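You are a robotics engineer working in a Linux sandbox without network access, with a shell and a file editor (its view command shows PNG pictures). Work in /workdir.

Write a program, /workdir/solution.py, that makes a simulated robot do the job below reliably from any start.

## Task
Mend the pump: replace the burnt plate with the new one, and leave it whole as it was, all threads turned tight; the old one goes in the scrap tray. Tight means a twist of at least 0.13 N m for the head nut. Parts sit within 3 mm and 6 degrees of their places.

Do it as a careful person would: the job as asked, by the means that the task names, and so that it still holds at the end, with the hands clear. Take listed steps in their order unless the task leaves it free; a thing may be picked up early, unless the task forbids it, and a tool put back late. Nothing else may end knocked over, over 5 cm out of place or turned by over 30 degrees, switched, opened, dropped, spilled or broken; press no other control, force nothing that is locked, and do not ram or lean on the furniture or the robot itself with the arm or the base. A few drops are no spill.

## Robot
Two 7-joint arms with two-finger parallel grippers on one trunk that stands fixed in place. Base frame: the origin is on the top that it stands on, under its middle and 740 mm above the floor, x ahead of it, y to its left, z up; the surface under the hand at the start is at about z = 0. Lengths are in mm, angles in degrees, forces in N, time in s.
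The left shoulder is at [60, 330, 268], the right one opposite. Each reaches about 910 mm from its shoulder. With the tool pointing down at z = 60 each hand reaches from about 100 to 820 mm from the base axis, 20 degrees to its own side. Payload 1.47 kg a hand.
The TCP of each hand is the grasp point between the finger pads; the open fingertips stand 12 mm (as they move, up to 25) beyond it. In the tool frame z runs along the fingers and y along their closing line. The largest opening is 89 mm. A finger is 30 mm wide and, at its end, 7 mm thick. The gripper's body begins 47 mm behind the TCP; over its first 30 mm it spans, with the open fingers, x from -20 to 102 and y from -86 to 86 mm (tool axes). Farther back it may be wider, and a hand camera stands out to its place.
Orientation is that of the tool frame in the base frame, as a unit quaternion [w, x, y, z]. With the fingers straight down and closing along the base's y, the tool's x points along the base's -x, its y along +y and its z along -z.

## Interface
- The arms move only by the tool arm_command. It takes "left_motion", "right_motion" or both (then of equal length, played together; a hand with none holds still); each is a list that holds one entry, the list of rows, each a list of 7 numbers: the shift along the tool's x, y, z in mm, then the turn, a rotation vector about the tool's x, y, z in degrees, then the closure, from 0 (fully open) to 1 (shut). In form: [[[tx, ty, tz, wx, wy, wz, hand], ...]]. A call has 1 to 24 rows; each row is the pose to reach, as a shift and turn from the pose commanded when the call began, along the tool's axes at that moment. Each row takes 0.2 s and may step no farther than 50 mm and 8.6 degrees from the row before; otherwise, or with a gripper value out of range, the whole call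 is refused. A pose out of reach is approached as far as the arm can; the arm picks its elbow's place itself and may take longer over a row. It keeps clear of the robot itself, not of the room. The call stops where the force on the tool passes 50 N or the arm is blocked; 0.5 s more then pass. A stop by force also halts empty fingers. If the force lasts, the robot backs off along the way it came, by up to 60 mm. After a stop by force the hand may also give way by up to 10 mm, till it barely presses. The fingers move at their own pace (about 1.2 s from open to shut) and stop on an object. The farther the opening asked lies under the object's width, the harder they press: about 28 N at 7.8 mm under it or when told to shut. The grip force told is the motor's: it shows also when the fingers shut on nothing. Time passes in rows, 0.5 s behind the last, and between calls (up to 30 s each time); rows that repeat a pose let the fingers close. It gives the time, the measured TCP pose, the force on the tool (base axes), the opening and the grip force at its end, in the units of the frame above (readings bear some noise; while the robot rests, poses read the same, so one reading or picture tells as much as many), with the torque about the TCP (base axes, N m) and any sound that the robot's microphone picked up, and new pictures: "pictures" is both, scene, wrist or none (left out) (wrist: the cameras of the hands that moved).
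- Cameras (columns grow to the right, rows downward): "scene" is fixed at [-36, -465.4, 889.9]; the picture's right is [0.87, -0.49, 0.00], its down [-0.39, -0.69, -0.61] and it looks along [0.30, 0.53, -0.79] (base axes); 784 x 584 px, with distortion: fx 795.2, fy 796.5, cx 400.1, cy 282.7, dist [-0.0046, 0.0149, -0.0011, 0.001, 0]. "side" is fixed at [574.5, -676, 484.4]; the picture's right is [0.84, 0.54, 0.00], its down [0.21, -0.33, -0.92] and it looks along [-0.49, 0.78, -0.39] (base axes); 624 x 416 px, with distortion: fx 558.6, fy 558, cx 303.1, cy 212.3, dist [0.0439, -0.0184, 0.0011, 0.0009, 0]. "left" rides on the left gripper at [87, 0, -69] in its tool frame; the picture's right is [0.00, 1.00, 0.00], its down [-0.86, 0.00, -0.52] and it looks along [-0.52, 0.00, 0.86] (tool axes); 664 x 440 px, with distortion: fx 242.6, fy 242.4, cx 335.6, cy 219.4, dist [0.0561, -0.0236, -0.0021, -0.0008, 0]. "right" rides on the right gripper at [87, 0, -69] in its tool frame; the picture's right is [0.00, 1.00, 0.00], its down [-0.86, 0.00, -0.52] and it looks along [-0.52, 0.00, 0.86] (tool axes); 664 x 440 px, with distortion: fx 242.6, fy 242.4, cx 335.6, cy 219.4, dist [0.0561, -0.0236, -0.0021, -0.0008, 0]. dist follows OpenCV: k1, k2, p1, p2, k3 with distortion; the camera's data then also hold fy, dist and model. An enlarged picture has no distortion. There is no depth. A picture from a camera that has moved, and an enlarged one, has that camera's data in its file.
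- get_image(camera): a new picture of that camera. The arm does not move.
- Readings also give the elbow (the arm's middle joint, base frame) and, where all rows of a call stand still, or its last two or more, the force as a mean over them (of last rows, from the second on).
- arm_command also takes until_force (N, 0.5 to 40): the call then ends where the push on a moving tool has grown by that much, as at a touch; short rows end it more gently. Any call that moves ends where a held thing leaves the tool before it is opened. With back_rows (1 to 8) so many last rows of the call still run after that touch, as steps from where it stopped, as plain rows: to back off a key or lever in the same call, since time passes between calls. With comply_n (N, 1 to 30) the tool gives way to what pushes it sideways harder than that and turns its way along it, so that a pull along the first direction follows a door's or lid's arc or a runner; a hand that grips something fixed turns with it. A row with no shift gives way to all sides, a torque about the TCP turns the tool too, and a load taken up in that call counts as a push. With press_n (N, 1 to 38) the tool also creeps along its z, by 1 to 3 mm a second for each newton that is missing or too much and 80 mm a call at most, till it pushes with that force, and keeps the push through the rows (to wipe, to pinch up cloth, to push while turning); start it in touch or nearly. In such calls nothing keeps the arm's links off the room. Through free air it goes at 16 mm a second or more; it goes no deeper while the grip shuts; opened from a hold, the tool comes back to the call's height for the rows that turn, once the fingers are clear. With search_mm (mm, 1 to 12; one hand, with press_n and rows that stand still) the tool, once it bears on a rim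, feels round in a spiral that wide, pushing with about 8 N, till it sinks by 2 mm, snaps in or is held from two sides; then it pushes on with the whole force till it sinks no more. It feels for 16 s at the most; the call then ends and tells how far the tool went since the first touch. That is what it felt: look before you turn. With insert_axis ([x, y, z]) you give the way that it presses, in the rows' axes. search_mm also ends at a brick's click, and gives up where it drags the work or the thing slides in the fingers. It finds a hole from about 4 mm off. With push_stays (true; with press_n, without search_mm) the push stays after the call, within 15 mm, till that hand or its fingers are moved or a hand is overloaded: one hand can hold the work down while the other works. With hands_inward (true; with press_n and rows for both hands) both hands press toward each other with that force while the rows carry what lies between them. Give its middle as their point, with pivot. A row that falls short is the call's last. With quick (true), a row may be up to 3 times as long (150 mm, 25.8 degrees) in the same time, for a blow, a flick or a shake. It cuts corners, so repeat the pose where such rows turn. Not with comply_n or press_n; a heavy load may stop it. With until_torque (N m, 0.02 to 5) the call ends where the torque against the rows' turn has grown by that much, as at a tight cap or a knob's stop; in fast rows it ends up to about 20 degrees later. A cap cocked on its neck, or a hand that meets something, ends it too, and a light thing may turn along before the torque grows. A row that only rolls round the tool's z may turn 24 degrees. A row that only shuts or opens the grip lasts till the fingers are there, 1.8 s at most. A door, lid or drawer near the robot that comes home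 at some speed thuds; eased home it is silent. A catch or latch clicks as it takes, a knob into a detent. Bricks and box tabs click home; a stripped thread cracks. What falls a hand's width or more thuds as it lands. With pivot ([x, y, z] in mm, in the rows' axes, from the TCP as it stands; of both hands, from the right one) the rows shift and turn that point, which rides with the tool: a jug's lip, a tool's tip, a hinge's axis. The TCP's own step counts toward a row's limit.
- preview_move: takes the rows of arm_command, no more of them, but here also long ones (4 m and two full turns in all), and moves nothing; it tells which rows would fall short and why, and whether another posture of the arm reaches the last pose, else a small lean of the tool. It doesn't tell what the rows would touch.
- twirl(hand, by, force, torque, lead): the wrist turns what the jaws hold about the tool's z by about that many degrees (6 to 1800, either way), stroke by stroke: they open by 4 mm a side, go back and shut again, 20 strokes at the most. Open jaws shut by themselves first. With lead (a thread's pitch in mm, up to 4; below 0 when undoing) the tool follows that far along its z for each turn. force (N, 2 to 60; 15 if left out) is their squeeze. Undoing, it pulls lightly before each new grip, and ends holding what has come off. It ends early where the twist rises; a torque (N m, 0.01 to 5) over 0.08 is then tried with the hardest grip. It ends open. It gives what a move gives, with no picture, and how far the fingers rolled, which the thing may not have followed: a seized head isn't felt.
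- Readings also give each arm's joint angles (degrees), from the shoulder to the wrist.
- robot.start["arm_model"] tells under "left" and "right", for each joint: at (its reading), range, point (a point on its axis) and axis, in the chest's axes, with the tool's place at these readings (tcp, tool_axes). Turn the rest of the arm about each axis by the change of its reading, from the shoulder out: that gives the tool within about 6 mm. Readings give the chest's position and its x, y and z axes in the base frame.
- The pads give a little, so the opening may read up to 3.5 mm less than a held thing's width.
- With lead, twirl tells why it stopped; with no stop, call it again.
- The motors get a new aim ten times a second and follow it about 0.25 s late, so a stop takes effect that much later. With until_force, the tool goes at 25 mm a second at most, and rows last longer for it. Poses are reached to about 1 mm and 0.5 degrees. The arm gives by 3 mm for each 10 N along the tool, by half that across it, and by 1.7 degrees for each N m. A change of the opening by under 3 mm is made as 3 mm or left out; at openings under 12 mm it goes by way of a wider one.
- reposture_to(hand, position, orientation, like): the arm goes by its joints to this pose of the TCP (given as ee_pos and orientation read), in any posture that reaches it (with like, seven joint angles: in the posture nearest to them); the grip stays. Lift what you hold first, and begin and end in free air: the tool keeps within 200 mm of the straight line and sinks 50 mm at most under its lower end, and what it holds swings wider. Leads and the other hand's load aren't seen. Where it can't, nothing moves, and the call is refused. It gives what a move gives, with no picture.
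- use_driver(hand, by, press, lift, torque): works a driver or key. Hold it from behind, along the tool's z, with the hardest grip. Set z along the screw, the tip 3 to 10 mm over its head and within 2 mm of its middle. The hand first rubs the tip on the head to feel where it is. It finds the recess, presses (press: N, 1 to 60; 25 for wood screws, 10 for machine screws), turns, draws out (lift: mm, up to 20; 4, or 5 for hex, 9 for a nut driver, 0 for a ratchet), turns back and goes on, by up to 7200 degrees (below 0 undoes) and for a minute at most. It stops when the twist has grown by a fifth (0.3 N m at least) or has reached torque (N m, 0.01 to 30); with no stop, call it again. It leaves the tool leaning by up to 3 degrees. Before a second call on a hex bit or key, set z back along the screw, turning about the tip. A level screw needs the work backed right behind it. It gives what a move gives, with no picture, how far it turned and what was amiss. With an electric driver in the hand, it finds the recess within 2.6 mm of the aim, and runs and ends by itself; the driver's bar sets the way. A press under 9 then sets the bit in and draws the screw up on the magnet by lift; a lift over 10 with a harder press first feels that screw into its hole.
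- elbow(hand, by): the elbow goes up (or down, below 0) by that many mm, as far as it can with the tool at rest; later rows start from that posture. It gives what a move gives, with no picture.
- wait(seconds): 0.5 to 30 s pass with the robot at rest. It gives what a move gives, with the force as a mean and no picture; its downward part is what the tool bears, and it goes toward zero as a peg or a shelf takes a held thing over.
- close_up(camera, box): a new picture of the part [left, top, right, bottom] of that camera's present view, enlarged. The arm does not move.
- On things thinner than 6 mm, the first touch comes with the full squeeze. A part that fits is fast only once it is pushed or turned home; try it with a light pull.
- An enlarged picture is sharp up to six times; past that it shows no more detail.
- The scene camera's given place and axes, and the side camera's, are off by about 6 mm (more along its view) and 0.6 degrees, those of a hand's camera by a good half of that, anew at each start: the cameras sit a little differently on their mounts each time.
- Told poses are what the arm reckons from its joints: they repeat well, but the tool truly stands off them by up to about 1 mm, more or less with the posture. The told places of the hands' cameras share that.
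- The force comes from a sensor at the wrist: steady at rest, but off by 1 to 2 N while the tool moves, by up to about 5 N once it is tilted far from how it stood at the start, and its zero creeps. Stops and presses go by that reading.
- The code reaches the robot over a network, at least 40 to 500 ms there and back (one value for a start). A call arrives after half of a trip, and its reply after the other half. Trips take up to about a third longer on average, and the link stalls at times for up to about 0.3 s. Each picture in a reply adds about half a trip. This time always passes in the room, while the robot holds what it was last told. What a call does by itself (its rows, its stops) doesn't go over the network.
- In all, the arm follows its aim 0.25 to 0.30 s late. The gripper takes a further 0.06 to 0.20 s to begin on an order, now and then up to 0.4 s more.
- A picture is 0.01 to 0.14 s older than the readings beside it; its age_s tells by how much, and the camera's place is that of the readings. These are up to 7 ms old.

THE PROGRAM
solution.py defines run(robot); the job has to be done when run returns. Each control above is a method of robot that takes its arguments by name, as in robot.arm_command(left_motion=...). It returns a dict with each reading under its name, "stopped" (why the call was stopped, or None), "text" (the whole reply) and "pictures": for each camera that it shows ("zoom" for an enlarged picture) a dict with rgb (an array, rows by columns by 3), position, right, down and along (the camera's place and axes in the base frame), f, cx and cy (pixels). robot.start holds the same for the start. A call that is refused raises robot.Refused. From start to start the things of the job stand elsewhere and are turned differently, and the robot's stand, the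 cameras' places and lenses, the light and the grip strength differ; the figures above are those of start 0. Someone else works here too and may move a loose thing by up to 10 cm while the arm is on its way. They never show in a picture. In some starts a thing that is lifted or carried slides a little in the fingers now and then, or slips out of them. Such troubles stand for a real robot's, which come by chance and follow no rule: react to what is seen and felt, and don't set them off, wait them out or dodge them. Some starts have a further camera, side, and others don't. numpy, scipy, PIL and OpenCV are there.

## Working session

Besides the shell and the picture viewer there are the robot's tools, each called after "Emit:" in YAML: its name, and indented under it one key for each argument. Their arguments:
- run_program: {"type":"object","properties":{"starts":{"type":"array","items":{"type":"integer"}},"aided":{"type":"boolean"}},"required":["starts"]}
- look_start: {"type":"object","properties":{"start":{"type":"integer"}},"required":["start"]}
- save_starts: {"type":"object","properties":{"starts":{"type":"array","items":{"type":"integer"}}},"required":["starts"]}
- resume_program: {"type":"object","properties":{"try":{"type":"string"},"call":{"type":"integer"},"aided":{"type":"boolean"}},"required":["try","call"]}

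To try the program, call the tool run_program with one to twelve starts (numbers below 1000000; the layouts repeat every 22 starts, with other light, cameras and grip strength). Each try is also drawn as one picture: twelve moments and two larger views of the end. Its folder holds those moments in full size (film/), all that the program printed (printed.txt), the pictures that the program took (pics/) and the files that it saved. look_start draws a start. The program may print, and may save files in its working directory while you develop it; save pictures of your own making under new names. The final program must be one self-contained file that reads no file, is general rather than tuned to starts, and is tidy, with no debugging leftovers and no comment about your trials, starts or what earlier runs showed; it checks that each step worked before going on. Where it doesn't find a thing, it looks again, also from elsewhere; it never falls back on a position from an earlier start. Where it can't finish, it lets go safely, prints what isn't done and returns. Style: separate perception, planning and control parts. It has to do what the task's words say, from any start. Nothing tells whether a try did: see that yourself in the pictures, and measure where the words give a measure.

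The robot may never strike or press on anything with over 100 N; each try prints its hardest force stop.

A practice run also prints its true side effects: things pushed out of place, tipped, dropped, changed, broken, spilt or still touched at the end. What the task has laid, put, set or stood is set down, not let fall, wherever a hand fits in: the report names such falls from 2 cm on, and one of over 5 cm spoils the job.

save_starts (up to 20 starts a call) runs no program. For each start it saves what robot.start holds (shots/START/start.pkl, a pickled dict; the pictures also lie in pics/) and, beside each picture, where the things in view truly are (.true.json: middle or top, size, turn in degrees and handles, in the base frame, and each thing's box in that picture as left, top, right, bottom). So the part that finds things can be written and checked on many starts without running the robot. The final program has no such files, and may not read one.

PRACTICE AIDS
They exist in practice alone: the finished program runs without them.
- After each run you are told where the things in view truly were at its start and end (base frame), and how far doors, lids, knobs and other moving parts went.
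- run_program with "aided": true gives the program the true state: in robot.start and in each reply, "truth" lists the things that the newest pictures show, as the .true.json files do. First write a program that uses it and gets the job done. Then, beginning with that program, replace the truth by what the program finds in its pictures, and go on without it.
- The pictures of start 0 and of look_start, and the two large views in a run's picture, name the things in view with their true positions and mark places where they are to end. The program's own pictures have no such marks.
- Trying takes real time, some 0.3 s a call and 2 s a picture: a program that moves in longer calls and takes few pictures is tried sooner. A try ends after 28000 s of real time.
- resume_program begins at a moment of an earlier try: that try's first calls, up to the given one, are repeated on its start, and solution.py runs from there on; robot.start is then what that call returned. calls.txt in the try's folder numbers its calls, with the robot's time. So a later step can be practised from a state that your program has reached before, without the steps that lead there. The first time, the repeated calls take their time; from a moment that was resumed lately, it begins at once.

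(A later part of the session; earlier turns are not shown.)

Emit:
run_program:
  starts: [44,45,48,50,51,54,57,60,62,63,64,65]

```text
start 44: the program ran to its end; ended at 1512 s after 718 calls; force stops 0; side effects: none; picture: runs/027_start44/film.png
truly, at the start (base frame, mm): new plate middle [184.0, -221.0, 5.0], turned -135.0 degrees; finned cylinder head middle [200.0, -70.0, 106.0], turned -90.0 degrees; red air shroud middle [200.0, -70.0, 133.0], turned -90.0 degrees; head nut middle [167.0, -23.0, 133.0], turned -90.0 degrees; head nut middle [233.0, -23.0, 133.0], turned -90.0 degrees; head nut middle [167.0, -117.0, 133.0], turned -90.0 degrees; head nut middle [233.0, -117.0, 133.0], turned -90.0 degrees; burnt plate middle [200.0, -70.0, 85.0], turned -90.0 degrees; scrap top [213.0, 283.0, 4.0], turned -104.0 degrees; pump leaflet middle [468.0, 98.0, 133.0], turned -78.0 degrees; scrap tray middle [213.0, 283.0, 11.0], turned -104.0 degrees
truly, at the end (base frame, mm): new plate middle [199.0, -70.0, 85.0], turned -90.0 degrees; finned cylinder head middle [200.0, -70.0, 106.0], turned -90.0 degrees; red air shroud middle [199.0, -69.0, 133.0], turned -90.0 degrees; head nut middle [167.0, -23.0, 133.0], turned 72.0 degrees; head nut middle [233.0, -23.0, 133.0], turned 41.0 degrees; head nut middle [167.0, -117.0, 133.0], turned 24.0 degrees; head nut middle [233.0, -117.0, 133.0], turned -161.0 degrees; burnt plate middle [219.0, 272.0, 9.0], turned -102.0 degrees; scrap top [213.0, 283.0, 4.0], turned -104.0 degrees
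truly, parts that move: small parts box lid turns from 0 (shut) to 150 (open) degrees: -0 at the start, -0 to -0 on the way, -0 at the end
While bringing the second nut aside: the second nut has slipped out.
Looking for the second nut.
The first nut is tight at 0.24 N m.
The second nut is tight at 0.25 N m.
The third nut is tight at 0.23 N m.
The fourth nut is tight at 0.22 N m.
The pump is mended, and the burnt plate is in the scrap tray.

start 45: the program ran to its end; ended at 1572 s after 754 calls; force stops 0; side effects: none; picture: runs/027_start45/film.png
truly, at the start (base frame, mm): new plate middle [104.0, -653.0, 5.0], turned -36.0 degrees; finned cylinder head middle [200.0, -470.0, 106.0], turned -90.0 degrees; red air shroud middle [200.0, -470.0, 133.0], turned -90.0 degrees; head nut middle [167.0, -423.0, 133.0], turned -90.0 degrees; head nut middle [233.0, -423.0, 133.0], turned -90.0 degrees; head nut middle [167.0, -517.0, 133.0], turned -90.0 degrees; head nut middle [233.0, -517.0, 133.0], turned -90.0 degrees; burnt plate middle [200.0, -470.0, 85.0], turned -90.0 degrees; scrap top [170.0, -162.0, 4.0], turned -80.0 degrees; red-handled valve middle [266.0, 39.0, 38.0], turned -90.0 degrees; push-in coupler middle [272.0, 93.0, 40.0], turned -90.0 degrees; push-in gauge middle [217.0, 39.0, 32.0], turned -90.0 degrees; push-in coupler middle [272.0, 147.0, 40.0], turned -90.0 degrees; white flow valve middle [211.0, 93.0, 35.0], turned -90.0 degrees
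truly, at the end (base frame, mm): new plate middle [200.0, -471.0, 85.0], turned -90.0 degrees; finned cylinder head middle [200.0, -470.0, 106.0], turned -90.0 degrees; red air shroud middle [199.0, -470.0, 133.0], turned -90.0 degrees; head nut middle [167.0, -423.0, 133.0], turned -16.0 degrees; head nut middle [233.0, -423.0, 133.0], turned -6.0 degrees; head nut middle [167.0, -517.0, 133.0], turned 24.0 degrees; head nut middle [233.0, -517.0, 133.0], turned 37.0 degrees; burnt plate middle [171.0, -162.0, 9.0], turned 100.0 degrees; scrap top [170.0, -162.0, 4.0], turned -80.0 degrees
The first nut is tight at 0.23 N m.
The second nut is tight at 0.21 N m.
The third nut is tight at 0.23 N m.
The fourth nut is tight at 0.22 N m.
The pump is mended, and the burnt plate is in the scrap tray.

start 48: the program ran to its end; ended at 1529 s after 786 calls; force stops 0; side effects: none; picture: runs/027_start48/film.png
truly, at the start (base frame, mm): new plate middle [173.0, -682.0, 5.0], turned -102.0 degrees; finned cylinder head middle [200.0, -470.0, 106.0], turned -90.0 degrees; red air shroud middle [200.0, -470.0, 133.0], turned -90.0 degrees; head nut middle [167.0, -423.0, 133.0], turned -90.0 degrees; head nut middle [233.0, -423.0, 133.0], turned -90.0 degrees; head nut middle [167.0, -517.0, 133.0], turned -90.0 degrees; head nut middle [233.0, -517.0, 133.0], turned -90.0 degrees; burnt plate middle [200.0, -470.0, 85.0], turned -90.0 degrees; scrap top [169.0, -180.0, 4.0], turned -93.0 degrees; red-handled valve middle [266.0, 39.0, 38.0], turned -90.0 degrees; push-in gauge middle [217.0, 39.0, 32.0], turned -90.0 degrees; push-in coupler middle [272.0, 93.0, 40.0], turned -90.0 degrees; white flow valve middle [211.0, 93.0, 35.0],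 turned -90.0 degrees; bronze silencer middle [162.0, 39.0, 36.0], turned -90.0 degrees; push-in coupler middle [272.0, 147.0, 40.0], turned -90.0 degrees; black end cap middle [162.0, 93.0, 23.0], turned -90.0 degrees
truly, at the end (base frame, mm): new plate middle [200.0, -471.0, 85.0], turned -90.0 degrees; finned cylinder head middle [200.0, -470.0, 106.0], turned -90.0 degrees; red air shroud middle [199.0, -470.0, 133.0], turned -90.0 degrees; head nut middle [167.0, -423.0, 133.0], turned 34.0 degrees; head nut middle [233.0, -423.0, 133.0], turned -1.0 degrees; head nut middle [167.0, -517.0, 133.0], turned -5.0 degrees; head nut middle [233.0, -517.0, 133.0], turned -69.0 degrees; burnt plate middle [170.0, -177.0, 9.0], turned 87.0 degrees; scrap top [169.0, -180.0, 4.0], turned -93.0 degrees
While bringing the second nut aside: the second nut has slipped out.
Looking for the second nut.
While bringing the burnt plate to the scrap tray: it has slid in the fingers.
The first nut is tight at 0.20 N m.
The second nut is tight at 0.23 N m.
The third nut is tight at 0.20 N m.
The fourth nut is tight at 0.23 N m.
The pump is mended, and the burnt plate is in the scrap tray.

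start 50: the program ran to its end; ended at 1529 s after 726 calls; force stops 0; side effects: none; picture: runs/027_start50/film.png
truly, at the start (base frame, mm): new plate middle [101.0, -196.0, 5.0], turned 127.0 degrees; finned cylinder head middle [200.0, -70.0, 106.0], turned -90.0 degrees; red air shroud middle [200.0, -70.0, 133.0], turned -90.0 degrees; head nut middle [167.0, -23.0, 133.0], turned -90.0 degrees; head nut middle [233.0, -23.0, 133.0], turned -90.0 degrees; head nut middle [167.0, -117.0, 133.0], turned -90.0 degrees; head nut middle [233.0, -117.0, 133.0], turned -90.0 degrees; burnt plate middle [200.0, -70.0, 85.0], turned -90.0 degrees; scrap top [83.0, 155.0, 4.0], turned -101.0 degrees; pump leaflet middle [573.0, -24.0, 133.0], turned -91.0 degrees
truly, at the end (base frame, mm): new plate middle [199.0, -70.0, 85.0], turned -90.0 degrees; finned cylinder head middle [200.0, -70.0, 106.0], turned -90.0 degrees; red air shroud middle [200.0, -70.0, 133.0], turned -90.0 degrees; head nut middle [167.0, -23.0, 133.0], turned 34.0 degrees; head nut middle [233.0, -23.0, 133.0], turned 24.0 degrees; head nut middle [167.0, -117.0, 133.0], turned 27.0 degrees; head nut middle [233.0, -117.0, 133.0], turned 15.0 degrees; burnt plate middle [90.0, 140.0, 9.0], turned -101.0 degrees; scrap top [83.0, 155.0, 4.0], turned -101.0 degrees
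While bringing the cylinder head aside: it did not come to rest at the right height.
The first nut is tight at 0.22 N m.
The second nut is tight at 0.21 N m.
The third nut is tight at 0.22 N m.
The fourth nut is tight at 0.22 N m.
The pump is mended, and the burnt plate is in the scrap tray.

start 51: the program ran to its end; ended at 2311 s after 1017 calls; force stops 0; side effects: none; picture: runs/027_start51/film.png
truly, at the start (base frame, mm): new plate middle [321.0, -645.0, 5.0], turned 104.0 degrees; finned cylinder head middle [200.0, -470.0, 106.0], turned -90.0 degrees; red air shroud middle [200.0, -470.0, 133.0], turned -90.0 degrees; head nut middle [167.0, -423.0, 133.0], turned -90.0 degrees; head nut middle [233.0, -423.0, 133.0], turned -90.0 degrees; head nut middle [167.0, -517.0, 133.0], turned -90.0 degrees; head nut middle [233.0, -517.0, 133.0], turned -90.0 degrees; burnt plate middle [200.0, -470.0, 85.0], turned -90.0 degrees; scrap top [182.0, -203.0, 4.0], turned -89.0 degrees; red-handled valve middle [265.0, 39.0, 38.0], turned -90.0 degrees; push-in coupler middle [272.0, 93.0, 40.0], turned -90.0 degrees; push-in gauge middle [217.0, 39.0, 32.0], turned -90.0 degrees; pump leaflet middle [521.0, -257.0, 133.0], turned -106.0 degrees; push-in coupler middle [272.0, 147.0, 40.0], turned -90.0 degrees; white flow valve middle [211.0, 93.0, 35.0], turned -90.0 degrees; bronze silencer middle [162.0, 39.0, 36.0], turned -90.0 degrees
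truly, at the end (base frame, mm): new plate middle [200.0, -471.0, 85.0], turned 90.0 degrees; finned cylinder head middle [199.0, -470.0, 106.0], turned -90.0 degrees; red air shroud middle [201.0, -470.0, 133.0], turned -90.0 degrees; head nut middle [167.0, -423.0, 133.0], turned -75.0 degrees; head nut middle [233.0, -423.0, 133.0], turned -5.0 degrees; head nut middle [167.0, -517.0, 133.0], turned -67.0 degrees; head nut middle [233.0, -517.0, 133.0], turned 99.0 degrees; burnt plate middle [187.0, -204.0, 9.0], turned 90.0 degrees; scrap top [182.0, -203.0, 4.0], turned -89.0 degrees
The first nut is tight at 0.21 N m.
While bringing the second nut to its seat: the arm was stopped on its way.
Looking for the second nut.
The second nut is tight at 0.20 N m.
The third nut is tight at 0.22 N m.
While bringing the fourth nut to its seat: its thread did not catch.
While bringing the fourth nut to its seat: it has slid in the fingers.
While bringing the fourth nut to its seat: it did not come to rest at the right height.
While bringing the fourth nut to its seat: it did not come to rest at the right height.
While bringing the fourth nut to its seat: it did not come to rest at the right height.
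While bringing the fourth nut to its seat: it did not come to rest at the right height.
While bringing the fourth nut to its seat: it did not come to rest at the right height.
While bringing the fourth nut to its seat: it did not come to rest at the right height.
While bringing the fourth nut to its seat: it did not come to rest at the right height.
While bringing the fourth nut to its seat: it did not come to rest at the right height.
While bringing the fourth nut to its seat: it did not come to rest at the right height.
While bringing the fourth nut to its seat: it did not come to rest at the right height.
While bringing the fourth nut to its seat: it did not come to rest at the right height.
Looking for the fourth nut.
While bringing the fourth nut to its seat: the jaws did not close on it.
Looking for the fourth nut.
The fourth nut is tight at 0.21 N m.
The pump is mended, and the burnt plate is in the scrap tray.

start 54: the program ran to its end; ended at 1732 s after 771 calls; force stops 0; side effects: none; picture: runs/027_start54/film.png
truly, at the start (base frame, mm): new plate middle [197.0, -367.0, 5.0], turned 64.0 degrees; finned cylinder head middle [250.0, -220.0, 106.0], turned -90.0 degrees; red air shroud middle [250.0, -220.0, 133.0], turned -90.0 degrees; head nut middle [217.0, -173.0, 133.0], turned -90.0 degrees; head nut middle [283.0, -173.0, 133.0], turned -90.0 degrees; head nut middle [217.0, -267.0, 133.0], turned -90.0 degrees; head nut middle [283.0, -267.0, 133.0], turned -90.0 degrees; burnt plate middle [250.0, -220.0, 85.0], turned -90.0 degrees; scrap top [228.0, 114.0, 4.0], turned -113.0 degrees; pump leaflet middle [546.0, -66.0, 133.0], turned -103.0 degrees; scrap tray middle [228.0, 114.0, 11.0], turned -113.0 degrees
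truly, at the end (base frame, mm): new plate middle [250.0, -220.0, 85.0], turned 91.0 degrees; finned cylinder head middle [250.0, -220.0, 106.0], turned -90.0 degrees; red air shroud middle [250.0, -220.0, 133.0], turned -90.0 degrees; head nut middle [217.0, -173.0, 133.0], turned 8.0 degrees; head nut middle [283.0, -173.0, 133.0], turned -106.0 degrees; head nut middle [217.0, -267.0, 133.0], turned -14.0 degrees; head nut middle [283.0, -267.0, 133.0], turned 42.0 degrees; burnt plate middle [228.0, 118.0, 9.0], turned -114.0 degrees; scrap top [228.0, 114.0, 4.0], turned -113.0 degrees
The first nut is tight at 0.20 N m.
The second nut is tight at 0.21 N m.
The third nut is tight at 0.21 N m.
The fourth nut is tight at 0.22 N m.
The pump is mended, and the burnt plate is in the scrap tray.

start 57: the program ran to its end; ended at 2065 s after 1265 calls; force stops 0; side effects: none; picture: runs/027_start57/film.png
truly, at the start (base frame, mm): new plate middle [368.0, -191.0, 5.0], turned -58.0 degrees; finned cylinder head middle [250.0, -220.0, 106.0], turned -90.0 degrees; red air shroud middle [250.0, -220.0, 133.0], turned -90.0 degrees; head nut middle [217.0, -173.0, 133.0], turned -90.0 degrees; head nut middle [283.0, -173.0, 133.0], turned -90.0 degrees; head nut middle [217.0, -267.0, 133.0], turned -90.0 degrees; head nut middle [283.0, -267.0, 133.0], turned -90.0 degrees; burnt plate middle [250.0, -220.0, 85.0], turned -90.0 degrees; scrap top [167.0, 55.0, 4.0], turned -106.0 degrees; pump leaflet middle [573.0, -77.0, 133.0], turned -88.0 degrees; scrap tray middle [167.0, 55.0, 11.0], turned -106.0 degrees
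truly, at the end (base frame, mm): new plate middle [411.0, -302.0, 20.0], turned -53.0 degrees; finned cylinder head middle [114.0, -116.0, 16.0], turned 180.0 degrees; red air shroud middle [422.0, -352.0, 11.0], turned 121.0 degrees; head nut middle [309.0, -55.0, 8.0], turned -90.0 degrees; head nut middle [280.0, -400.0, 8.0], turned -150.0 degrees; head nut middle [220.0, -400.0, 8.0], turned -113.0 degrees; head nut middle [340.0, -370.0, 8.0], turned -91.0 degrees; burnt plate middle [169.0, 55.0, 9.0], turned -108.0 degrees; scrap top [167.0, 55.0, 4.0], turned -106.0 degrees
While bringing the shroud aside: the shroud has slipped out.
Looking for the shroud.
While bringing the new plate to its seat: the new plate has slipped out.
Looking for the new plate.
Looking for the new plate.
While bringing the new plate to its seat: the new plate is not to be found.
Looking for the new plate.
While bringing the new plate to its seat: the new plate is not to be found.
Looking for the new plate.
While bringing the new plate to its seat: the new plate is not to be found.
Looking for the new plate.
While bringing the new plate to its seat: the new plate is not to be found.
Looking for the new plate.
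While bringing the new plate to its seat: the new plate is not to be found.
Looking for the new plate.
While bringing the new plate to its seat: the new plate is not to be found.
Looking for the new plate.
While bringing the new plate to its seat: the new plate is not to be found.
Looking for the new plate.
While bringing the new plate to its seat: the new plate is not to be found.
Looking for the new plate.
While bringing the new plate to its seat: the new plate is not to be found.
Looking for the new plate.
While bringing the new plate to its seat: the new plate is not to be found.
Looking for the new plate.
While bringing the new plate to its seat: the new plate is not to be found.
Looking for the new plate.
While bringing the new plate to its seat: the new plate is not to be found.
Looking for the new plate.
While bringing the new plate to its seat: the new plate is not to be found.
Looking for the new plate.
While bringing the new plate to its seat: the new plate is not to be found.
Looking for the new plate.
While bringing the new plate to its seat: the new plate is not to be found.
Looking for the new plate.
While bringing the new plate to its seat: the new plate is not to be found.
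Looking for the new plate.
While bringing the new plate to its seat: the new plate is not to be found.
Looking for the new plate.
While bringing the new plate to its seat: the new plate is not to be found.
Looking for the new plate.
While bringing the new plate to its seat: the new plate is not to be found.
Not done. Gave up while bringing the new plate to its seat: it did not work after several tries.

start 60: the program ran to its end; ended at 1890 s after 811 calls; force stops 0; side effects: none; picture: runs/027_start60/film.png
truly, at the start (base frame, mm): new plate middle [372.0, -429.0, 5.0], turned 137.0 degrees; finned cylinder head middle [250.0, -220.0, 106.0], turned -90.0 degrees; red air shroud middle [250.0, -220.0, 133.0], turned -90.0 degrees; head nut middle [217.0, -173.0, 133.0], turned -90.0 degrees; head nut middle [283.0, -173.0, 133.0], turned -90.0 degrees; head nut middle [217.0, -267.0, 133.0], turned -90.0 degrees; head nut middle [283.0, -267.0, 133.0], turned -90.0 degrees; burnt plate middle [250.0, -220.0, 85.0], turned -90.0 degrees; scrap top [130.0, 142.0, 4.0], turned -97.0 degrees; pump leaflet middle [590.0, -157.0, 133.0], turned -87.0 degrees; red-handled valve middle [316.0, 289.0, 38.0], turned -90.0 degrees; scrap tray middle [130.0, 142.0, 11.0], turned -97.0 degrees; push-in gauge middle [267.0, 289.0, 32.0], turned -90.0 degrees
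truly, at the end (base frame, mm): new plate middle [250.0, -219.0, 85.0], turned -90.0 degrees; finned cylinder head middle [250.0, -219.0, 106.0], turned -90.0 degrees; red air shroud middle [250.0, -220.0, 133.0], turned -90.0 degrees; head nut middle [217.0, -173.0, 133.0], turned 9.0 degrees; head nut middle [283.0, -173.0, 133.0], turned -3.0 degrees; head nut middle [217.0, -267.0, 133.0], turned -72.0 degrees; head nut middle [283.0, -267.0, 133.0], turned 41.0 degrees; burnt plate middle [127.0, 144.0, 9.0], turned -98.0 degrees; scrap top [130.0, 141.0, 4.0], turned -97.0 degrees
While bringing the burnt plate to the scrap tray: it did not come to rest at the right height.
Looking for the burnt plate.
While bringing the new plate to its seat: the arm was stopped on its way.
Looking for the new plate.
While bringing the new plate to its seat: it has slid in the fingers.
The first nut is tight at 0.22 N m.
The second nut is tight at 0.26 N m.
The third nut is tight at 0.21 N m.
The fourth nut is tight at 0.24 N m.
The pump is mended, and the burnt plate is in the scrap tray.

start 62: the program ran to its end; ended at 1371 s after 710 calls; force stops 0; side effects: none; picture: runs/027_start62/film.png
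truly, at the start (base frame, mm): new plate middle [113.0, -213.0, 5.0], turned -176.0 degrees; finned cylinder head middle [200.0, -70.0, 106.0], turned -90.0 degrees; red air shroud middle [200.0, -70.0, 133.0], turned -90.0 degrees; head nut middle [167.0, -23.0, 133.0], turned -90.0 degrees; head nut middle [233.0, -23.0, 133.0], turned -90.0 degrees; head nut middle [167.0, -117.0, 133.0], turned -90.0 degrees; head nut middle [233.0, -117.0, 133.0], turned -90.0 degrees; burnt plate middle [200.0, -70.0, 85.0], turned -90.0 degrees; scrap top [258.0, 245.0, 4.0], turned -116.0 degrees; pump leaflet middle [571.0, -38.0, 133.0], turned -89.0 degrees; scrap tray middle [258.0, 245.0, 11.0], turned -116.0 degrees
truly, at the end (base frame, mm): new plate middle [201.0, -70.0, 85.0], turned -90.0 degrees; finned cylinder head middle [201.0, -70.0, 106.0], turned -90.0 degrees; red air shroud middle [201.0, -70.0, 133.0], turned -90.0 degrees; head nut middle [167.0, -23.0, 133.0], turned 35.0 degrees; head nut middle [233.0, -23.0, 133.0], turned 22.0 degrees; head nut middle [167.0, -117.0, 133.0], turned 26.0 degrees; head nut middle [233.0, -117.0, 133.0], turned 18.0 degrees; burnt plate middle [257.0, 243.0, 9.0], turned -116.0 degrees; scrap top [258.0, 245.0, 4.0], turned -116.0 degrees
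truly, parts that move: small parts box lid turns from 0 (shut) to 150 (open) degrees: -0 at the start, -0 to -0 on the way, -0 at the end
The first nut is tight at 0.24 N m.
The second nut is tight at 0.24 N m.
The third nut is tight at 0.21 N m.
The fourth nut is tight at 0.23 N m.
The pump is mended, and the burnt plate is in the scrap tray.

start 63: the program ran to its end; ended at 1539 s after 768 calls; force stops 0; side effects: none; picture: runs/027_start63/film.png
truly, at the start (base frame, mm): new plate middle [272.0, -396.0, 5.0], turned 25.0 degrees; finned cylinder head middle [250.0, -220.0, 106.0], turned -90.0 degrees; red air shroud middle [250.0, -220.0, 133.0], turned -90.0 degrees; head nut middle [217.0, -173.0, 133.0], turned -90.0 degrees; head nut middle [283.0, -173.0, 133.0], turned -90.0 degrees; head nut middle [217.0, -267.0, 133.0], turned -90.0 degrees; head nut middle [283.0, -267.0, 133.0], turned -90.0 degrees; burnt plate middle [250.0, -220.0, 85.0], turned -90.0 degrees; scrap top [173.0, 144.0, 4.0], turned -127.0 degrees; pump leaflet middle [524.0, -110.0, 133.0], turned -90.0 degrees
truly, at the end (base frame, mm): new plate middle [250.0, -220.0, 85.0], turned 90.0 degrees; finned cylinder head middle [251.0, -221.0, 106.0], turned -90.0 degrees; red air shroud middle [250.0, -220.0, 133.0], turned -90.0 degrees; head nut middle [217.0, -173.0, 133.0], turned 8.0 degrees; head nut middle [283.0, -173.0, 133.0], turned -1.0 degrees; head nut middle [217.0, -267.0, 133.0], turned -73.0 degrees; head nut middle [283.0, -267.0, 133.0], turned 44.0 degrees; burnt plate middle [173.0, 143.0, 9.0], turned -127.0 degrees; scrap top [173.0, 144.0, 4.0], turned -127.0 degrees
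While bringing the new plate to its seat: the jaws did not close on it.
Looking for the new plate.
The first nut is tight at 0.20 N m.
The second nut is tight at 0.20 N m.
The third nut is tight at 0.23 N m.
The fourth nut is tight at 0.22 N m.
The pump is mended, and the burnt plate is in the scrap tray.

start 64: the program ran to its end; ended at 1655 s after 769 calls; force stops 0; side effects: none; picture: runs/027_start64/film.png
truly, at the start (base frame, mm): new plate middle [270.0, -376.0, 5.0], turned 50.0 degrees; finned cylinder head middle [250.0, -220.0, 106.0], turned -90.0 degrees; red air shroud middle [250.0, -220.0, 133.0], turned -90.0 degrees; head nut middle [217.0, -173.0, 133.0], turned -90.0 degrees; head nut middle [283.0, -173.0, 133.0], turned -90.0 degrees; head nut middle [217.0, -267.0, 133.0], turned -90.0 degrees; head nut middle [283.0, -267.0, 133.0], turned -90.0 degrees; burnt plate middle [250.0, -220.0, 85.0], turned -90.0 degrees; scrap top [299.0, 127.0, 4.0], turned -89.0 degrees; pump leaflet middle [545.0, -81.0, 133.0], turned -105.0 degrees; scrap tray middle [299.0, 127.0, 11.0], turned -89.0 degrees
truly, at the end (base frame, mm): new plate middle [250.0, -221.0, 85.0], turned 90.0 degrees; finned cylinder head middle [249.0, -221.0, 106.0], turned -90.0 degrees; red air shroud middle [250.0, -221.0, 133.0], turned -90.0 degrees; head nut middle [217.0, -173.0, 133.0], turned 8.0 degrees; head nut middle [283.0, -173.0, 133.0], turned -2.0 degrees; head nut middle [217.0, -267.0, 133.0], turned 0.0 degrees; head nut middle [283.0, -267.0, 133.0], turned 105.0 degrees; burnt plate middle [301.0, 127.0, 9.0], turned -90.0 degrees; scrap top [299.0, 127.0, 4.0], turned -89.0 degrees
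While bringing the shroud to its seat: the hand met something on its way down.
Looking for the shroud.
The first nut is tight at 0.22 N m.
The second nut is tight at 0.21 N m.
The third nut is tight at 0.24 N m.
The fourth nut is tight at 0.25 N m.
The pump is mended, and the burnt plate is in the scrap tray.

start 65: the program ran to its end; ended at 1755 s after 813 calls; force stops 0; side effects: none; picture: runs/027_start65/film.png
truly, at the start (base frame, mm): new plate middle [79.0, -189.0, 5.0], turned 48.0 degrees; finned cylinder head middle [200.0, -220.0, 106.0], turned -90.0 degrees; red air shroud middle [200.0, -220.0, 133.0], turned -90.0 degrees; head nut middle [167.0, -173.0, 133.0], turned -90.0 degrees; head nut middle [233.0, -173.0, 133.0], turned -90.0 degrees; head nut middle [167.0, -267.0, 133.0], turned -90.0 degrees; head nut middle [233.0, -267.0, 133.0], turned -90.0 degrees; burnt plate middle [200.0, -220.0, 85.0], turned -90.0 degrees; scrap top [251.0, 125.0, 4.0], turned -70.0 degrees; pump leaflet middle [528.0, -222.0, 133.0], turned -81.0 degrees; scrap tray middle [251.0, 125.0, 11.0], turned -70.0 degrees
truly, at the end (base frame, mm): new plate middle [200.0, -220.0, 85.0], turned 90.0 degrees; finned cylinder head middle [200.0, -220.0, 106.0], turned -90.0 degrees; red air shroud middle [200.0, -219.0, 133.0], turned -90.0 degrees; head nut middle [167.0, -173.0, 133.0], turned -41.0 degrees; head nut middle [233.0, -173.0, 133.0], turned 3.0 degrees; head nut middle [167.0, -267.0, 133.0], turned -8.0 degrees; head nut middle [233.0, -267.0, 133.0], turned -73.0 degrees; burnt plate middle [250.0, 125.0, 9.0], turned -71.0 degrees; scrap top [251.0, 125.0, 4.0], turned -70.0 degrees
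The first nut is tight at 0.21 N m.
The second nut is tight at 0.23 N m.
The third nut is tight at 0.24 N m.
The fourth nut is tight at 0.21 N m.
The pump is mended, and the burnt plate is in the scrap tray.
```

```bash
cd /workdir; cp -r src src_v027; python3 dev/v.py 027_start57 s | head -12; grep -n "SETBACK in check_grip" runs/027_start57/log.txt
```

```text
336  [-0.8 -0.2 -108. 0 0 0 0.7] {uf: 18.0} p [249.5,-221.1,189.9] hd 89.8 F [0.2,0.3,0.0] Tz -0.01 w 24.3 ez 483 ['STOP 4: the held thing left the tool']
337 >> find_again shroud
423 .3 -0.2 -156.6 0 0 0 0.5] {uf: 18.0} p [371.0,-196.7,154.7] hd -57.8 F [0.5,0.4,-0.2] Tz -0.01 w 42.8 ez 558 ['STOP 14: the held thing left the tool']
424 >> find_again new plate
443 >> find_again new plate
486 !! SETBACK in find_again the new plate is not to be found
486 !! SETBACK in drag the new plate is not to be found
486 >> find_again new plate
529 !! SETBACK in find_again the new plate is not to be found
529 >> find_again new plate
572 !! SETBACK in find_again the new plate is not to be found
572 >> find_again new plate
```

View /workdir/runs/027_start57/film.png

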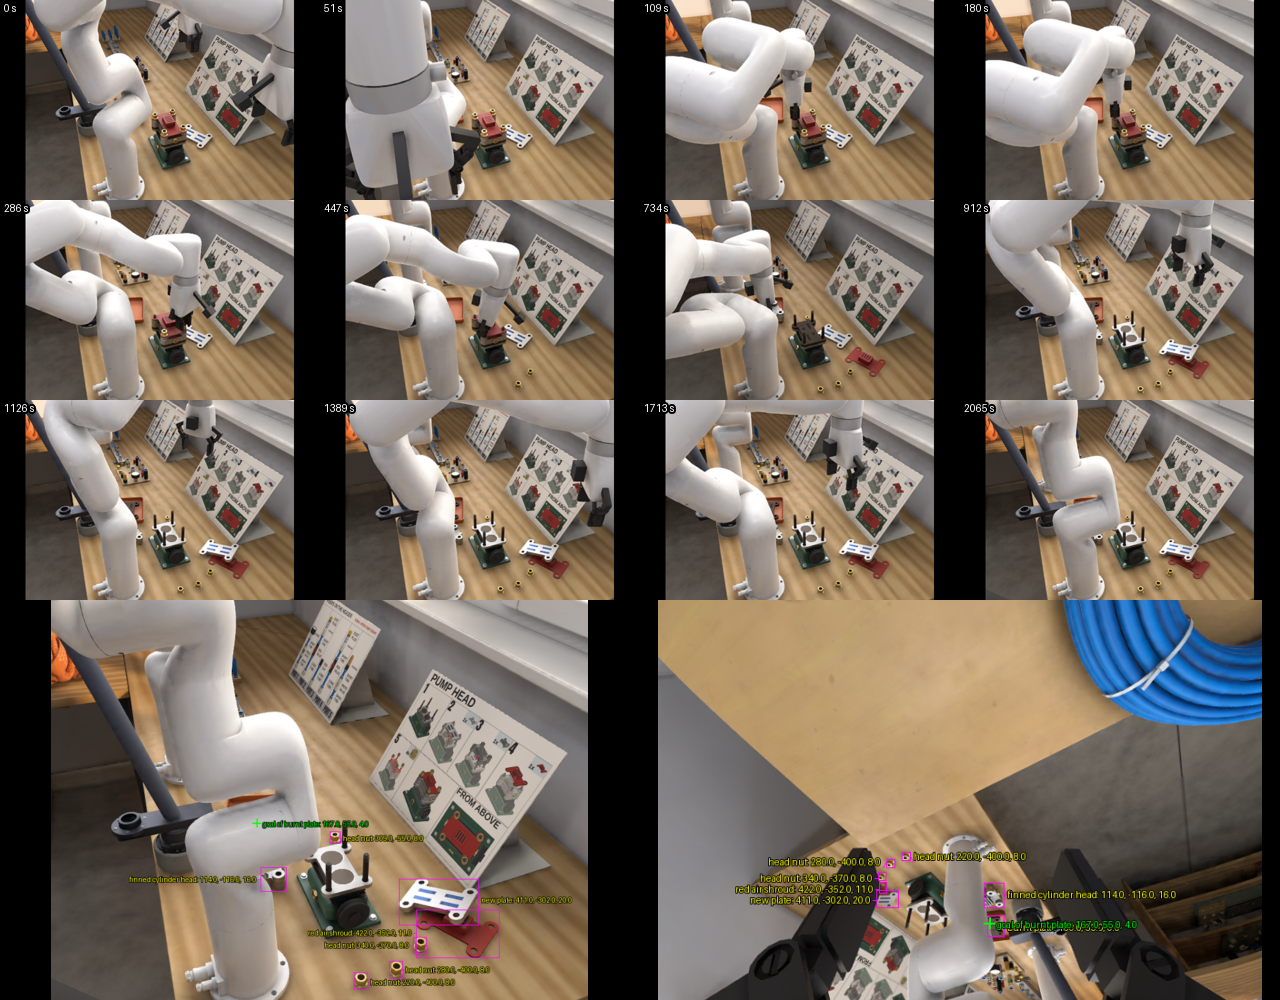

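```bash
cd /workdir; python3 dev/v.py 027_start57 414 447 210
```

```text
415 arm r t796 24 [-174.5 269.8 -38.9 -0.4 -0.6 131.9 0.2] p [372.3,-195.8,180.2] hd -59.7 F [0.1,0.2,0.0] Tz -0.01 w 71.6 ez 556 
416 arm r t796 1 [0 2.7 -0.6 0.3 0.3 0.3 0.2] p [369.8,-196.5,181.4] hd -59.7 F [0.4,0.2,0.0] Tz -0.01 w 71.6 ez 555 
 # 418 rest NEW_PLATE exp [367. -192. 0 120 0.] diff [0.12 -0.72 0.5 0.01 -0.16 2.2] [0.87] 
420 arm r t798 1 [0.4 -0.6 0 -0.1 -0.1 -1.9 0.2] p [369.9,-196.4,181.4] hd -58.2 F [0.7,0.1,0.1] Tz -0.01 w 71.6 ez 555 
421 arm r t805 16 [0.2 -0.5 157.1 -0.1 -0.1 -0.4 0.2] {uf: 8.0} p [371.1,-197.5,24.2] hd -57.8 F [0.5,0.1,-0.1] Tz -0.01 w 71.6 ez 559 
422 arm r t807 1 [0 0 0 0 0 0 0.5] p [371.0,-197.6,24.2] hd -57.7 F [-0.6,0.5,2.0] Tz -0.03 w 52.1 ez 559 
423 arm r t812 16 [0.3 -0.2 -156.6 0 0 0 0.5] {uf: 18.0} p [371.0,-196.7,154.7] hd -57.8 F [0.5,0.4,-0.2] Tz -0.01 w 42.8 ez 558 ['STOP 14: the held thing left the tool']
!! SETBACK in carry the new plate has slipped out
>> find_again new plate
425 arm r t817 14 [-5.7 -0.2 -175.3 0 -0.1 -82. 0.] p [367.5,-191.9,329.9] hd 24.2 F [0.5,0.3,0.0] Tz -0.02 w 88.3 ez 551 
 # search NEW_PLATE [409.69 -307.04 0 122.2 0.] 0.58
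 # 428 rest NEW_PLATE exp [409.69 -307.04 0 122.2 0.] diff None [0.25] 
429 arm r t822 15 [0.3 -0.1 -0.2 0.1 -0.1 -90.1 0.] p [367.6,-191.6,330.3] hd 114.4 F [0.4,0.3,-0.2] Tz -0.01 w 88.3 ez 551 
 # search NEW_PLATE [410.32 -304.28 0 127.2 0.] 0.48
 # 432 rest NEW_PLATE exp [410.32 -304.28 0 127.2 0.] diff None [0.31] 
433 arm r t828 20 [-0.1 0.1 0.2 0 -0.1 131.6 0.] p [368.0,-191.4,330.0] hd -17.6 F [0.3,0.1,-0.1] Tz 0.0 w 88.3 ez 551 
435 arm r t831 8 [0 0.1 -0.1 0.2 0.1 48.3 0.] p [367.6,-191.5,329.9] hd -65.6 F [0.5,0.3,-0.3] Tz -0.01 w 88.3 ez 546 
 # search NEW_PLATE [412.01 -303.22 0 127.2 0.] 0.65
 # 438 rest NEW_PLATE exp [412.01 -303.22 0 127.2 0.] diff [0.8 0.28 2.08 0.19 0 -0.57] [0.6] 
<< grasp 25.7 ('right',array([0 ,0 ,24.34,180 ,180.]))
>> drag new plate
<< drag 8.5
>> drag new plate
440 arm r t839 20 [42.1 -12.4 105.5 9.7 4.8 -125.4 0.9] p [396.7,-224.3,224.4] hd 59.9 F [0.2,0.5,-0.4] Tz 0.0 w 9.1 ez 543 
442 arm r t842 8 [-16.9 15.4 77.7 8.3 3.1 -46.1 0.9] p [408.1,-237.1,145.1] hd 106.8 F [0.2,0.4,0.1] Tz 0.0 w 9.1 ez 560 
 # 444 rest NEW_PLATE exp [411.36 -302.91 0 126.63 0.] diff None [0.43] 
>> find_again new plate
445 arm r t848 19 [-22.1 -26.6 -193.4 -10.6 -8.6 101.8 0.] p [399.7,-303.6,329.8] hd 4.6 F [0.3,0.3,-0.1] Tz 0.0 w 88.3 ez 552 
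 # search NEW_PLATE [408.57 -302.5 0 126.63 0.] 0.81
 # 448 rest NEW_PLATE exp [408.57 -302.5 0 126.63 0.] diff None [0.37] 
```

```bash
cd /workdir; python3 dev/v.py 027_start51 s | head -30 | cut -c1-130; n=$(python3 dev/v.py 027_start51 s | grep -m1 "did not catch" | cut -d' ' -f1); echo $n; grep -n ">> screw_on fourth" runs/027_start51/log.txt | head -3
```

```text
567 13.4 0.1 0.3 -102.7 0.9] p [204.7,-591.1,152.8] hd -2.9 F [-0.1,-0.2,0.3] Tz 0.02 w 7.2 ez 547 ['heard: thud','STOP 14: the he
567 !! SETBACK in screw_on the arm was stopped on its way
567 >> find_again second nut
802 !! SETBACK in screw_on its thread did not catch
806 !! SETBACK in set_down it has slid in the fingers
817 !! SETBACK in set_down it did not come to rest at the right height
827 !! SETBACK in set_down it did not come to rest at the right height
837 !! SETBACK in set_down it did not come to rest at the right height
847 !! SETBACK in set_down it did not come to rest at the right height
857 !! SETBACK in set_down it did not come to rest at the right height
867 !! SETBACK in set_down it did not come to rest at the right height
877 !! SETBACK in set_down it did not come to rest at the right height
887 !! SETBACK in set_down it did not come to rest at the right height
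897 !! SETBACK in set_down it did not come to rest at the right height
907 !! SETBACK in set_down it did not come to rest at the right height
917 arm r t2096 2 [15.6 -1.7 -46. 0 0 0 0.9] p [296.3,-653.4,77.7] hd -59.7 F [-0.3,0.0,0.7] Tz 0.03 w 7.2 ez 564 ['STOP 2: the he
917 !! SETBACK in set_down it did not come to rest at the right height
917 >> find_again fourth nut
934 >> find_again fourth nut
802
781:>> screw_on fourth nut
1099:>> screw_on fourth nut
```

```bash
cd /workdir; python3 dev/v.py 027_start51 674 712 200; echo ...; python3 dev/v.py 027_start51 795 827 200
```

```text
674 arm r t1611 2 [0 -0.2 -0.1 0 -0.3 0.7 0.9] p [232.9,-423.0,158.3] hd 90.9 F [0.9,-0.1,0.2] Tz 0.0 w 16.8 ez 460 
675 arm r t1615 10 [0 0 1. 0 0 -120.8 0.9] {ut: 0.1} p [232.6,-423.2,157.3] hd -148.2 F [-0.8,-0.1,0.1] Tz 0.03 w 16.8 ez 358 
676 arm r t1618 11 [0 0 0 0 0 120 0.7] p [233.1,-422.8,157.1] hd 92.1 F [-0.5,-0.4,0.0] Tz 0.02 w 28.4 ez 461 
677 arm r t1620 2 [-0.2 -0.6 0.4 -0.1 0.2 0.3 0.9] p [233.0,-423.7,157.6] hd 91.5 F [2.7,-0.3,0.6] Tz 0.01 w 17.2 ez 460 
678 arm r t1626 24 [0 0 0.5 0 0 120 0.9] {ut: 0.1} p [232.5,-423.0,156.9] hd -28.5 F [-0.8,-0.2,2.8] Tz 0.04 w 17.2 ez 442 
679 arm r t1632 24 [0 0 0.5 0 0 119.8 0.9] {ut: 0.1} p [232.8,-423.0,156.5] hd -148.4 F [3.3,1.1,0.6] Tz 0.02 w 17.2 ez 360 
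680 arm r t1636 12 [0 0 0 0 0 119.9 0.7] p [231.8,-423.1,155.2] hd 91.9 F [-0.3,-0.3,0.0] Tz 0.02 w 28.4 ez 461 
681 arm r t1638 2 [0 0.7 -0.5 0.2 -0.3 0.4 0.9] p [233.1,-422.8,156.4] hd 91.1 F [0.6,-0.6,0.3] Tz 0.03 w 17.2 ez 460 
682 arm r t1643 24 [0 0 0.5 0 0 120 0.9] {ut: 0.1} p [233.1,-423.2,156.0] hd -28.5 F [-0.2,-0.5,0.4] Tz 0.01 w 16.8 ez 443 
683 arm r t1644 24 [0 0 0.5 0 0 119.8 0.9] {ut: 0.1} p [233.1,-423.3,156.0] hd -30.9 F [-0.1,-0.5,0.5] Tz -0.14 w 17.2 ez 443 ['STOP 2: torque']
>> tighten third nut
684 arm r t1646 3 [0 0 0 0 0 1.5 0.9] p [233.1,-423.3,156.0] hd -31.5 F [-0.4,-0.6,0.7] Tz 0.19 w 16.8 ez 442 
685 arm r t1648 3 [0 0 0 0 0 1.5 0.9] p [233.1,-423.3,156.0] hd -33.2 F [-0.9,-0.8,0.4] Tz 0.22 w 17.2 ez 442 
686 arm r t1649 3 [0 0 0 0 0 1.5 0.9] p [233.1,-423.3,156.0] hd -34.4 F [-0.7,-0.5,0.5] Tz 0.22 w 17.2 ez 442 
687 arm r t1651 3 [0 0 0 0 0 1.5 0.9] p [233.1,-423.3,156.0] hd -36.1 F [-0.6,-0.1,0.5] Tz 0.26 w 17.2 ez 441 
688 arm r t1652 1 [0 0 0 0 0 0 0.7] p [233.1,-423.3,156.0] hd -36.1 F [-0.3,-0.2,0.4] Tz 0.02 w 27.6 ez 441 
689 arm r t1654 2 [-0.1 0.3 -45. 0 0 0 0.7] p [232.9,-423.1,201.4] hd -36.1 F [-0.4,-0.4,0.5] Tz 0.01 w 27.6 ez 435 
<< grasp 0.0 ('right',array([0 ,0 ,29.7,-30 ,180.]))
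<< grasp 0.0 ('right',array([0 ,0 ,29.7,-30 ,180.]))
692 arm r t1660 16 [27.5 222.3 116.9 0.3 -0.1 53.9 0.7] p [122.6,-619.2,85.5] hd -90.2 F [-0.4,-0.3,0.6] Tz 0.0 w 27.6 ez 562 
 # 694 rest NUT exp [123.86 -619.32 0 -60 0.] diff [0.42 0.07 0.69 0.02 0.06 -0.] [0.75] 
696 arm r t1664 1 [0.1 -1.5 0 0 -0.2 -0.1 0.7] p [124.3,-619.3,85.4] hd -90.1 F [-0.5,-0.2,0.4] Tz 0.01 w 27.6 ez 562 
697 arm r t1667 6 [-0.2 0.2 55.7 0 -0.2 -0.1 0.7] {uf: 8.0} p [123.8,-618.4,29.6] hd -90.2 F [-0.3,-0.2,0.6] Tz 0.02 w 27.6 ez 565 
698 arm r t1669 1 [0 0 0 0 0 0 0.9] p [124.0,-618.9,29.9] hd -90.2 F [-0.3,-0.3,0.7] Tz 0.01 w 19.6 ez 565 
699 arm r t1672 6 [0 0 -54.8 0 0 0 0.9] {uf: 18.0} p [124.4,-618.6,85.2] hd -90.2 F [-0.4,-0.2,0.1] Tz 0.02 w 19.6 ez 562 
 # 701 held NUT exp [124.3 -618.5 55.2 -60.16 0.] diff [0.96 -0.53 0.69 -0.1 -0.16 0.] [0.95,0.95,0.95] 
>> screw_on fourth nut
703 arm r t1681 24 [-97.9 -40.5 -133.6 -0.2 -0.1 -145.8 0.9] p [165.7,-522.0,218.9] hd 55.7 F [-0.4,-0.6,0.2] Tz 0.01 w 19.6 ez 470 
704 arm r t1682 1 [3.5 -1.8 0.4 -0.2 0 -4. 0.9] p [165.9,-518.1,218.5] hd 59.5 F [-0.3,-0.3,0.0] Tz 0.01 w 19.6 ez 466 
706 arm r t1685 1 [0.2 0.3 -0.2 -0.2 0 -0.2 0.9] p [165.8,-518.0,218.5] hd 60.0 F [-0.5,-0.4,0.1] Tz 0.02 w 19.6 ez 464 
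 # 708 held NUT exp [166.11 -517.25 189.18 90 0.26] diff [0.06 -0.22 0.17 0.17 -0.28 -0.] [0.83,0.83,0.83] 
710 arm r t1688 1 [0.2 0.2 0 -0.1 0 0.3 0.9] p [166.4,-517.6,218.2] hd 59.5 F [-0.4,-0.2,0.1] Tz 0.02 w 19.6 ez 470 
711 arm r t1692 5 [-0.6 -0.7 48.8 0.2 -0.3 -0.2 0.9] {uf: 8.0} p [165.8,-518.0,169.4] hd 59.5 F [-0.2,-0.3,0.1] Tz 0.01 w 19.6 ez 476 
712 arm r t1694 7 [0.1 0 10.1 -0.2 0 -0.2 0.9] {uf: 4.0} p [165.9,-518.9,163.9] hd 59.8 F [-0.5,-0.4,0.9] Tz 0.01 w 19.6 ez 477 ["STOP 7: touch's line,as far along as the tool got"]
...
795 arm r t1887 1 [1.9 1.5 8.8 0.1 0.3 -0.7 0.9] {uf: 8.0} p [166.5,-519.3,169.2] hd 59.3 F [-0.3,-0.1,0.2] Tz 0.01 w 19.6 ez 446 
796 arm r t1890 7 [-0.1 0.6 9.9 0.1 0.3 -0.3 0.9] {uf: 4.0} p [166.8,-519.5,162.9] hd 59.8 F [-0.5,-0.1,0.8] Tz 0.02 w 19.6 ez 448 ["STOP 7: touch's line,as far along as the tool got"]
797 arm r t1894 15 [1.9 -0.5 0.5 0.7 -0.6 120 0.9] {ut: 0.1} p [167.1,-518.3,162.4] hd -60.1 F [-0.4,-0.3,0.1] Tz 0.02 w 19.6 ez 487 
798 arm r t1895 2 [0 0 -1.5 0 0 0 0.9] p [167.7,-518.1,163.5] hd -59.9 F [-0.2,-0.3,0.2] Tz 0.01 w 19.6 ez 487 
799 arm r t1897 4 [-0.2 0.6 -5.9 0 0 0.2 0.9] {uf: 4.0} p [167.0,-518.0,169.4] hd -60.4 F [-0.5,-0.1,0.0] Tz 0.01 w 19.6 ez 485 
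800 arm r t1898 1 [0 0 -8. 0 0 0 0.9] p [166.7,-517.8,178.0] hd -60.4 F [-0.3,0.0,0.0] Tz 0.01 w 19.6 ez 483 
801 arm r t1902 16 [1.4 1.4 0 -0.7 0.6 -120 0.9] p [166.3,-520.2,178.1] hd 59.6 F [-0.3,0.1,0.1] Tz 0.02 w 19.2 ez 443 
802 arm r t1904 2 [2.1 -1.1 -40.1 -0.4 0.2 0.1 0.9] p [166.4,-517.3,217.9] hd 59.6 F [-0.5,-0.4,0.1] Tz 0.01 w 19.2 ez 437 
!! SETBACK in screw_on its thread did not catch
!! SETBACK in carry its thread did not catch
 # 803 held NUT exp [167.45 -516.32 189.06 89.59 0.63] diff None [0.44,0.47,0.44] 
>> set_down fourth nut
805 arm r t1911 18 [-112.7 67.9 134.2 0.3 -1.2 119.6 0.9] p [169.0,-649.9,84.3] hd -60.0 F [-0.4,-0.5,-0.1] Tz 0.02 w 19.2 ez 564 
 # 807 held NUT exp [169.17 -651.32 55.36 -29.9 0.29] diff [5.33 -3.43 -1.18 0.29 4.75 -0.] [0.51,0.55,0.55] 
!! SETBACK in set_down it has slid in the fingers
!! SETBACK in carry it has slid in the fingers
 # 808 held NUT exp [172.08 -656.96 54.2 -29.91 4.65] diff [2.05 -1.69 5.99 0.69 6.2 -0.] [0.51,0.52,0.59] 
>> set_down fourth nut
810 arm r t1918 4 [-14.2 0.4 7.2 4.8 9.8 0.1 0.9] p [161.7,-638.4,77.5] hd -60.7 F [-0.4,-0.5,0.6] Tz 0.03 w 19.2 ez 559 
 # 812 held NUT exp [169.73 -649.88 55.2 -30.12 0.23] diff [-2.38 0.34 -1.14 0.47 5.45 -0.] [0.84,0.84,0.6] 
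814 arm r t1922 1 [0.3 0.3 0 2.3 5.2 -0.1 0.9] p [161.5,-638.3,77.0] hd -60.9 F [-0.4,-0.2,0.3] Tz 0.03 w 19.2 ez 563 
815 arm r t1925 5 [-12.3 5.5 46.1 0 -0.3 0 0.9] {uf: 8.0} p [161.7,-639.4,29.6] hd -60.8 F [-0.5,0.5,3.9] Tz 0.03 w 19.2 ez 563 
816 arm r t1926 10 [-4.6 1.2 13.8 0.3 0.2 0.1 0.9] {uf: 4.0} p [161.6,-639.4,29.8] hd -60.8 F [-0.2,-0.7,2.3] Tz 0.04 w 19.2 ez 563 ["STOP 2: touch's line,as far along as the tool got"]
817 arm r t1928 2 [11.7 -5.1 -45.4 0 0 0 0.9] p [160.8,-638.1,76.9] hd -60.9 F [-0.5,-0.3,0.5] Tz 0.03 w 19.2 ez 562 
!! SETBACK in set_down it did not come to rest at the right height
!! SETBACK in carry it did not come to rest at the right height
 # 818 held NUT exp [168.82 -649.81 54.82 -30.04 0.26] diff [-0.72 0.56 -0.67 0.41 1.99 -0.] [0.81,0.82,0.83] 
>> set_down fourth nut
820 arm r t1933 5 [21.9 -38.6 9.9 0.6 2.2 -0.1 0.9] p [206.9,-638.8,76.9] hd -60.9 F [0.2,0.0,0.7] Tz 0.0 w 19.2 ez 564 
 # 822 held NUT exp [215.03 -650.38 54.56 -29.93 0.28] diff [-0.55 -0.07 -0.45 0.53 0.11 0.] [0.8,0.82,0.82] 
824 arm r t1936 1 [-0.2 -0.2 0 -0.2 0.5 0 0.9] p [206.7,-638.7,76.7] hd -60.8 F [-0.4,0.0,0.5] Tz 0.03 w 19.2 ez 564 
825 arm r t1939 5 [-13.7 5.5 44.7 -0.1 -0.1 0.1 0.9] {uf: 8.0} p [207.1,-639.5,30.1] hd -60.9 F [-1.0,0.1,4.2] Tz 0.04 w 19.2 ez 561 
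826 arm r t1941 10 [-5.1 1.5 13.5 -0.2 -0.2 0.1 0.9] {uf: 4.0} p [207.0,-639.4,30.2] hd -60.9 F [-0.2,-0.5,2.6] Tz 0.03 w 19.2 ez 561 ["STOP 2: touch's line,as far along as the tool got"]
827 arm r t1942 2 [13.6 -5.6 -44.1 0 0 0 0.9] p [206.6,-638.5,76.6] hd -61.0 F [-0.6,-0.2,0.6] Tz 0.04 w 19.2 ez 564 
!! SETBACK in set_down it did not come to rest at the right height
!! SETBACK in carry it did not come to rest at the right height
 # 828 held NUT exp [214.39 -649.98 54.04 -30.04 0.14] diff [0.38 0.25 -0.01 0.44 -0.79 0.] [0.83,0.83,0.83] 
>> set_down fourth nut
```

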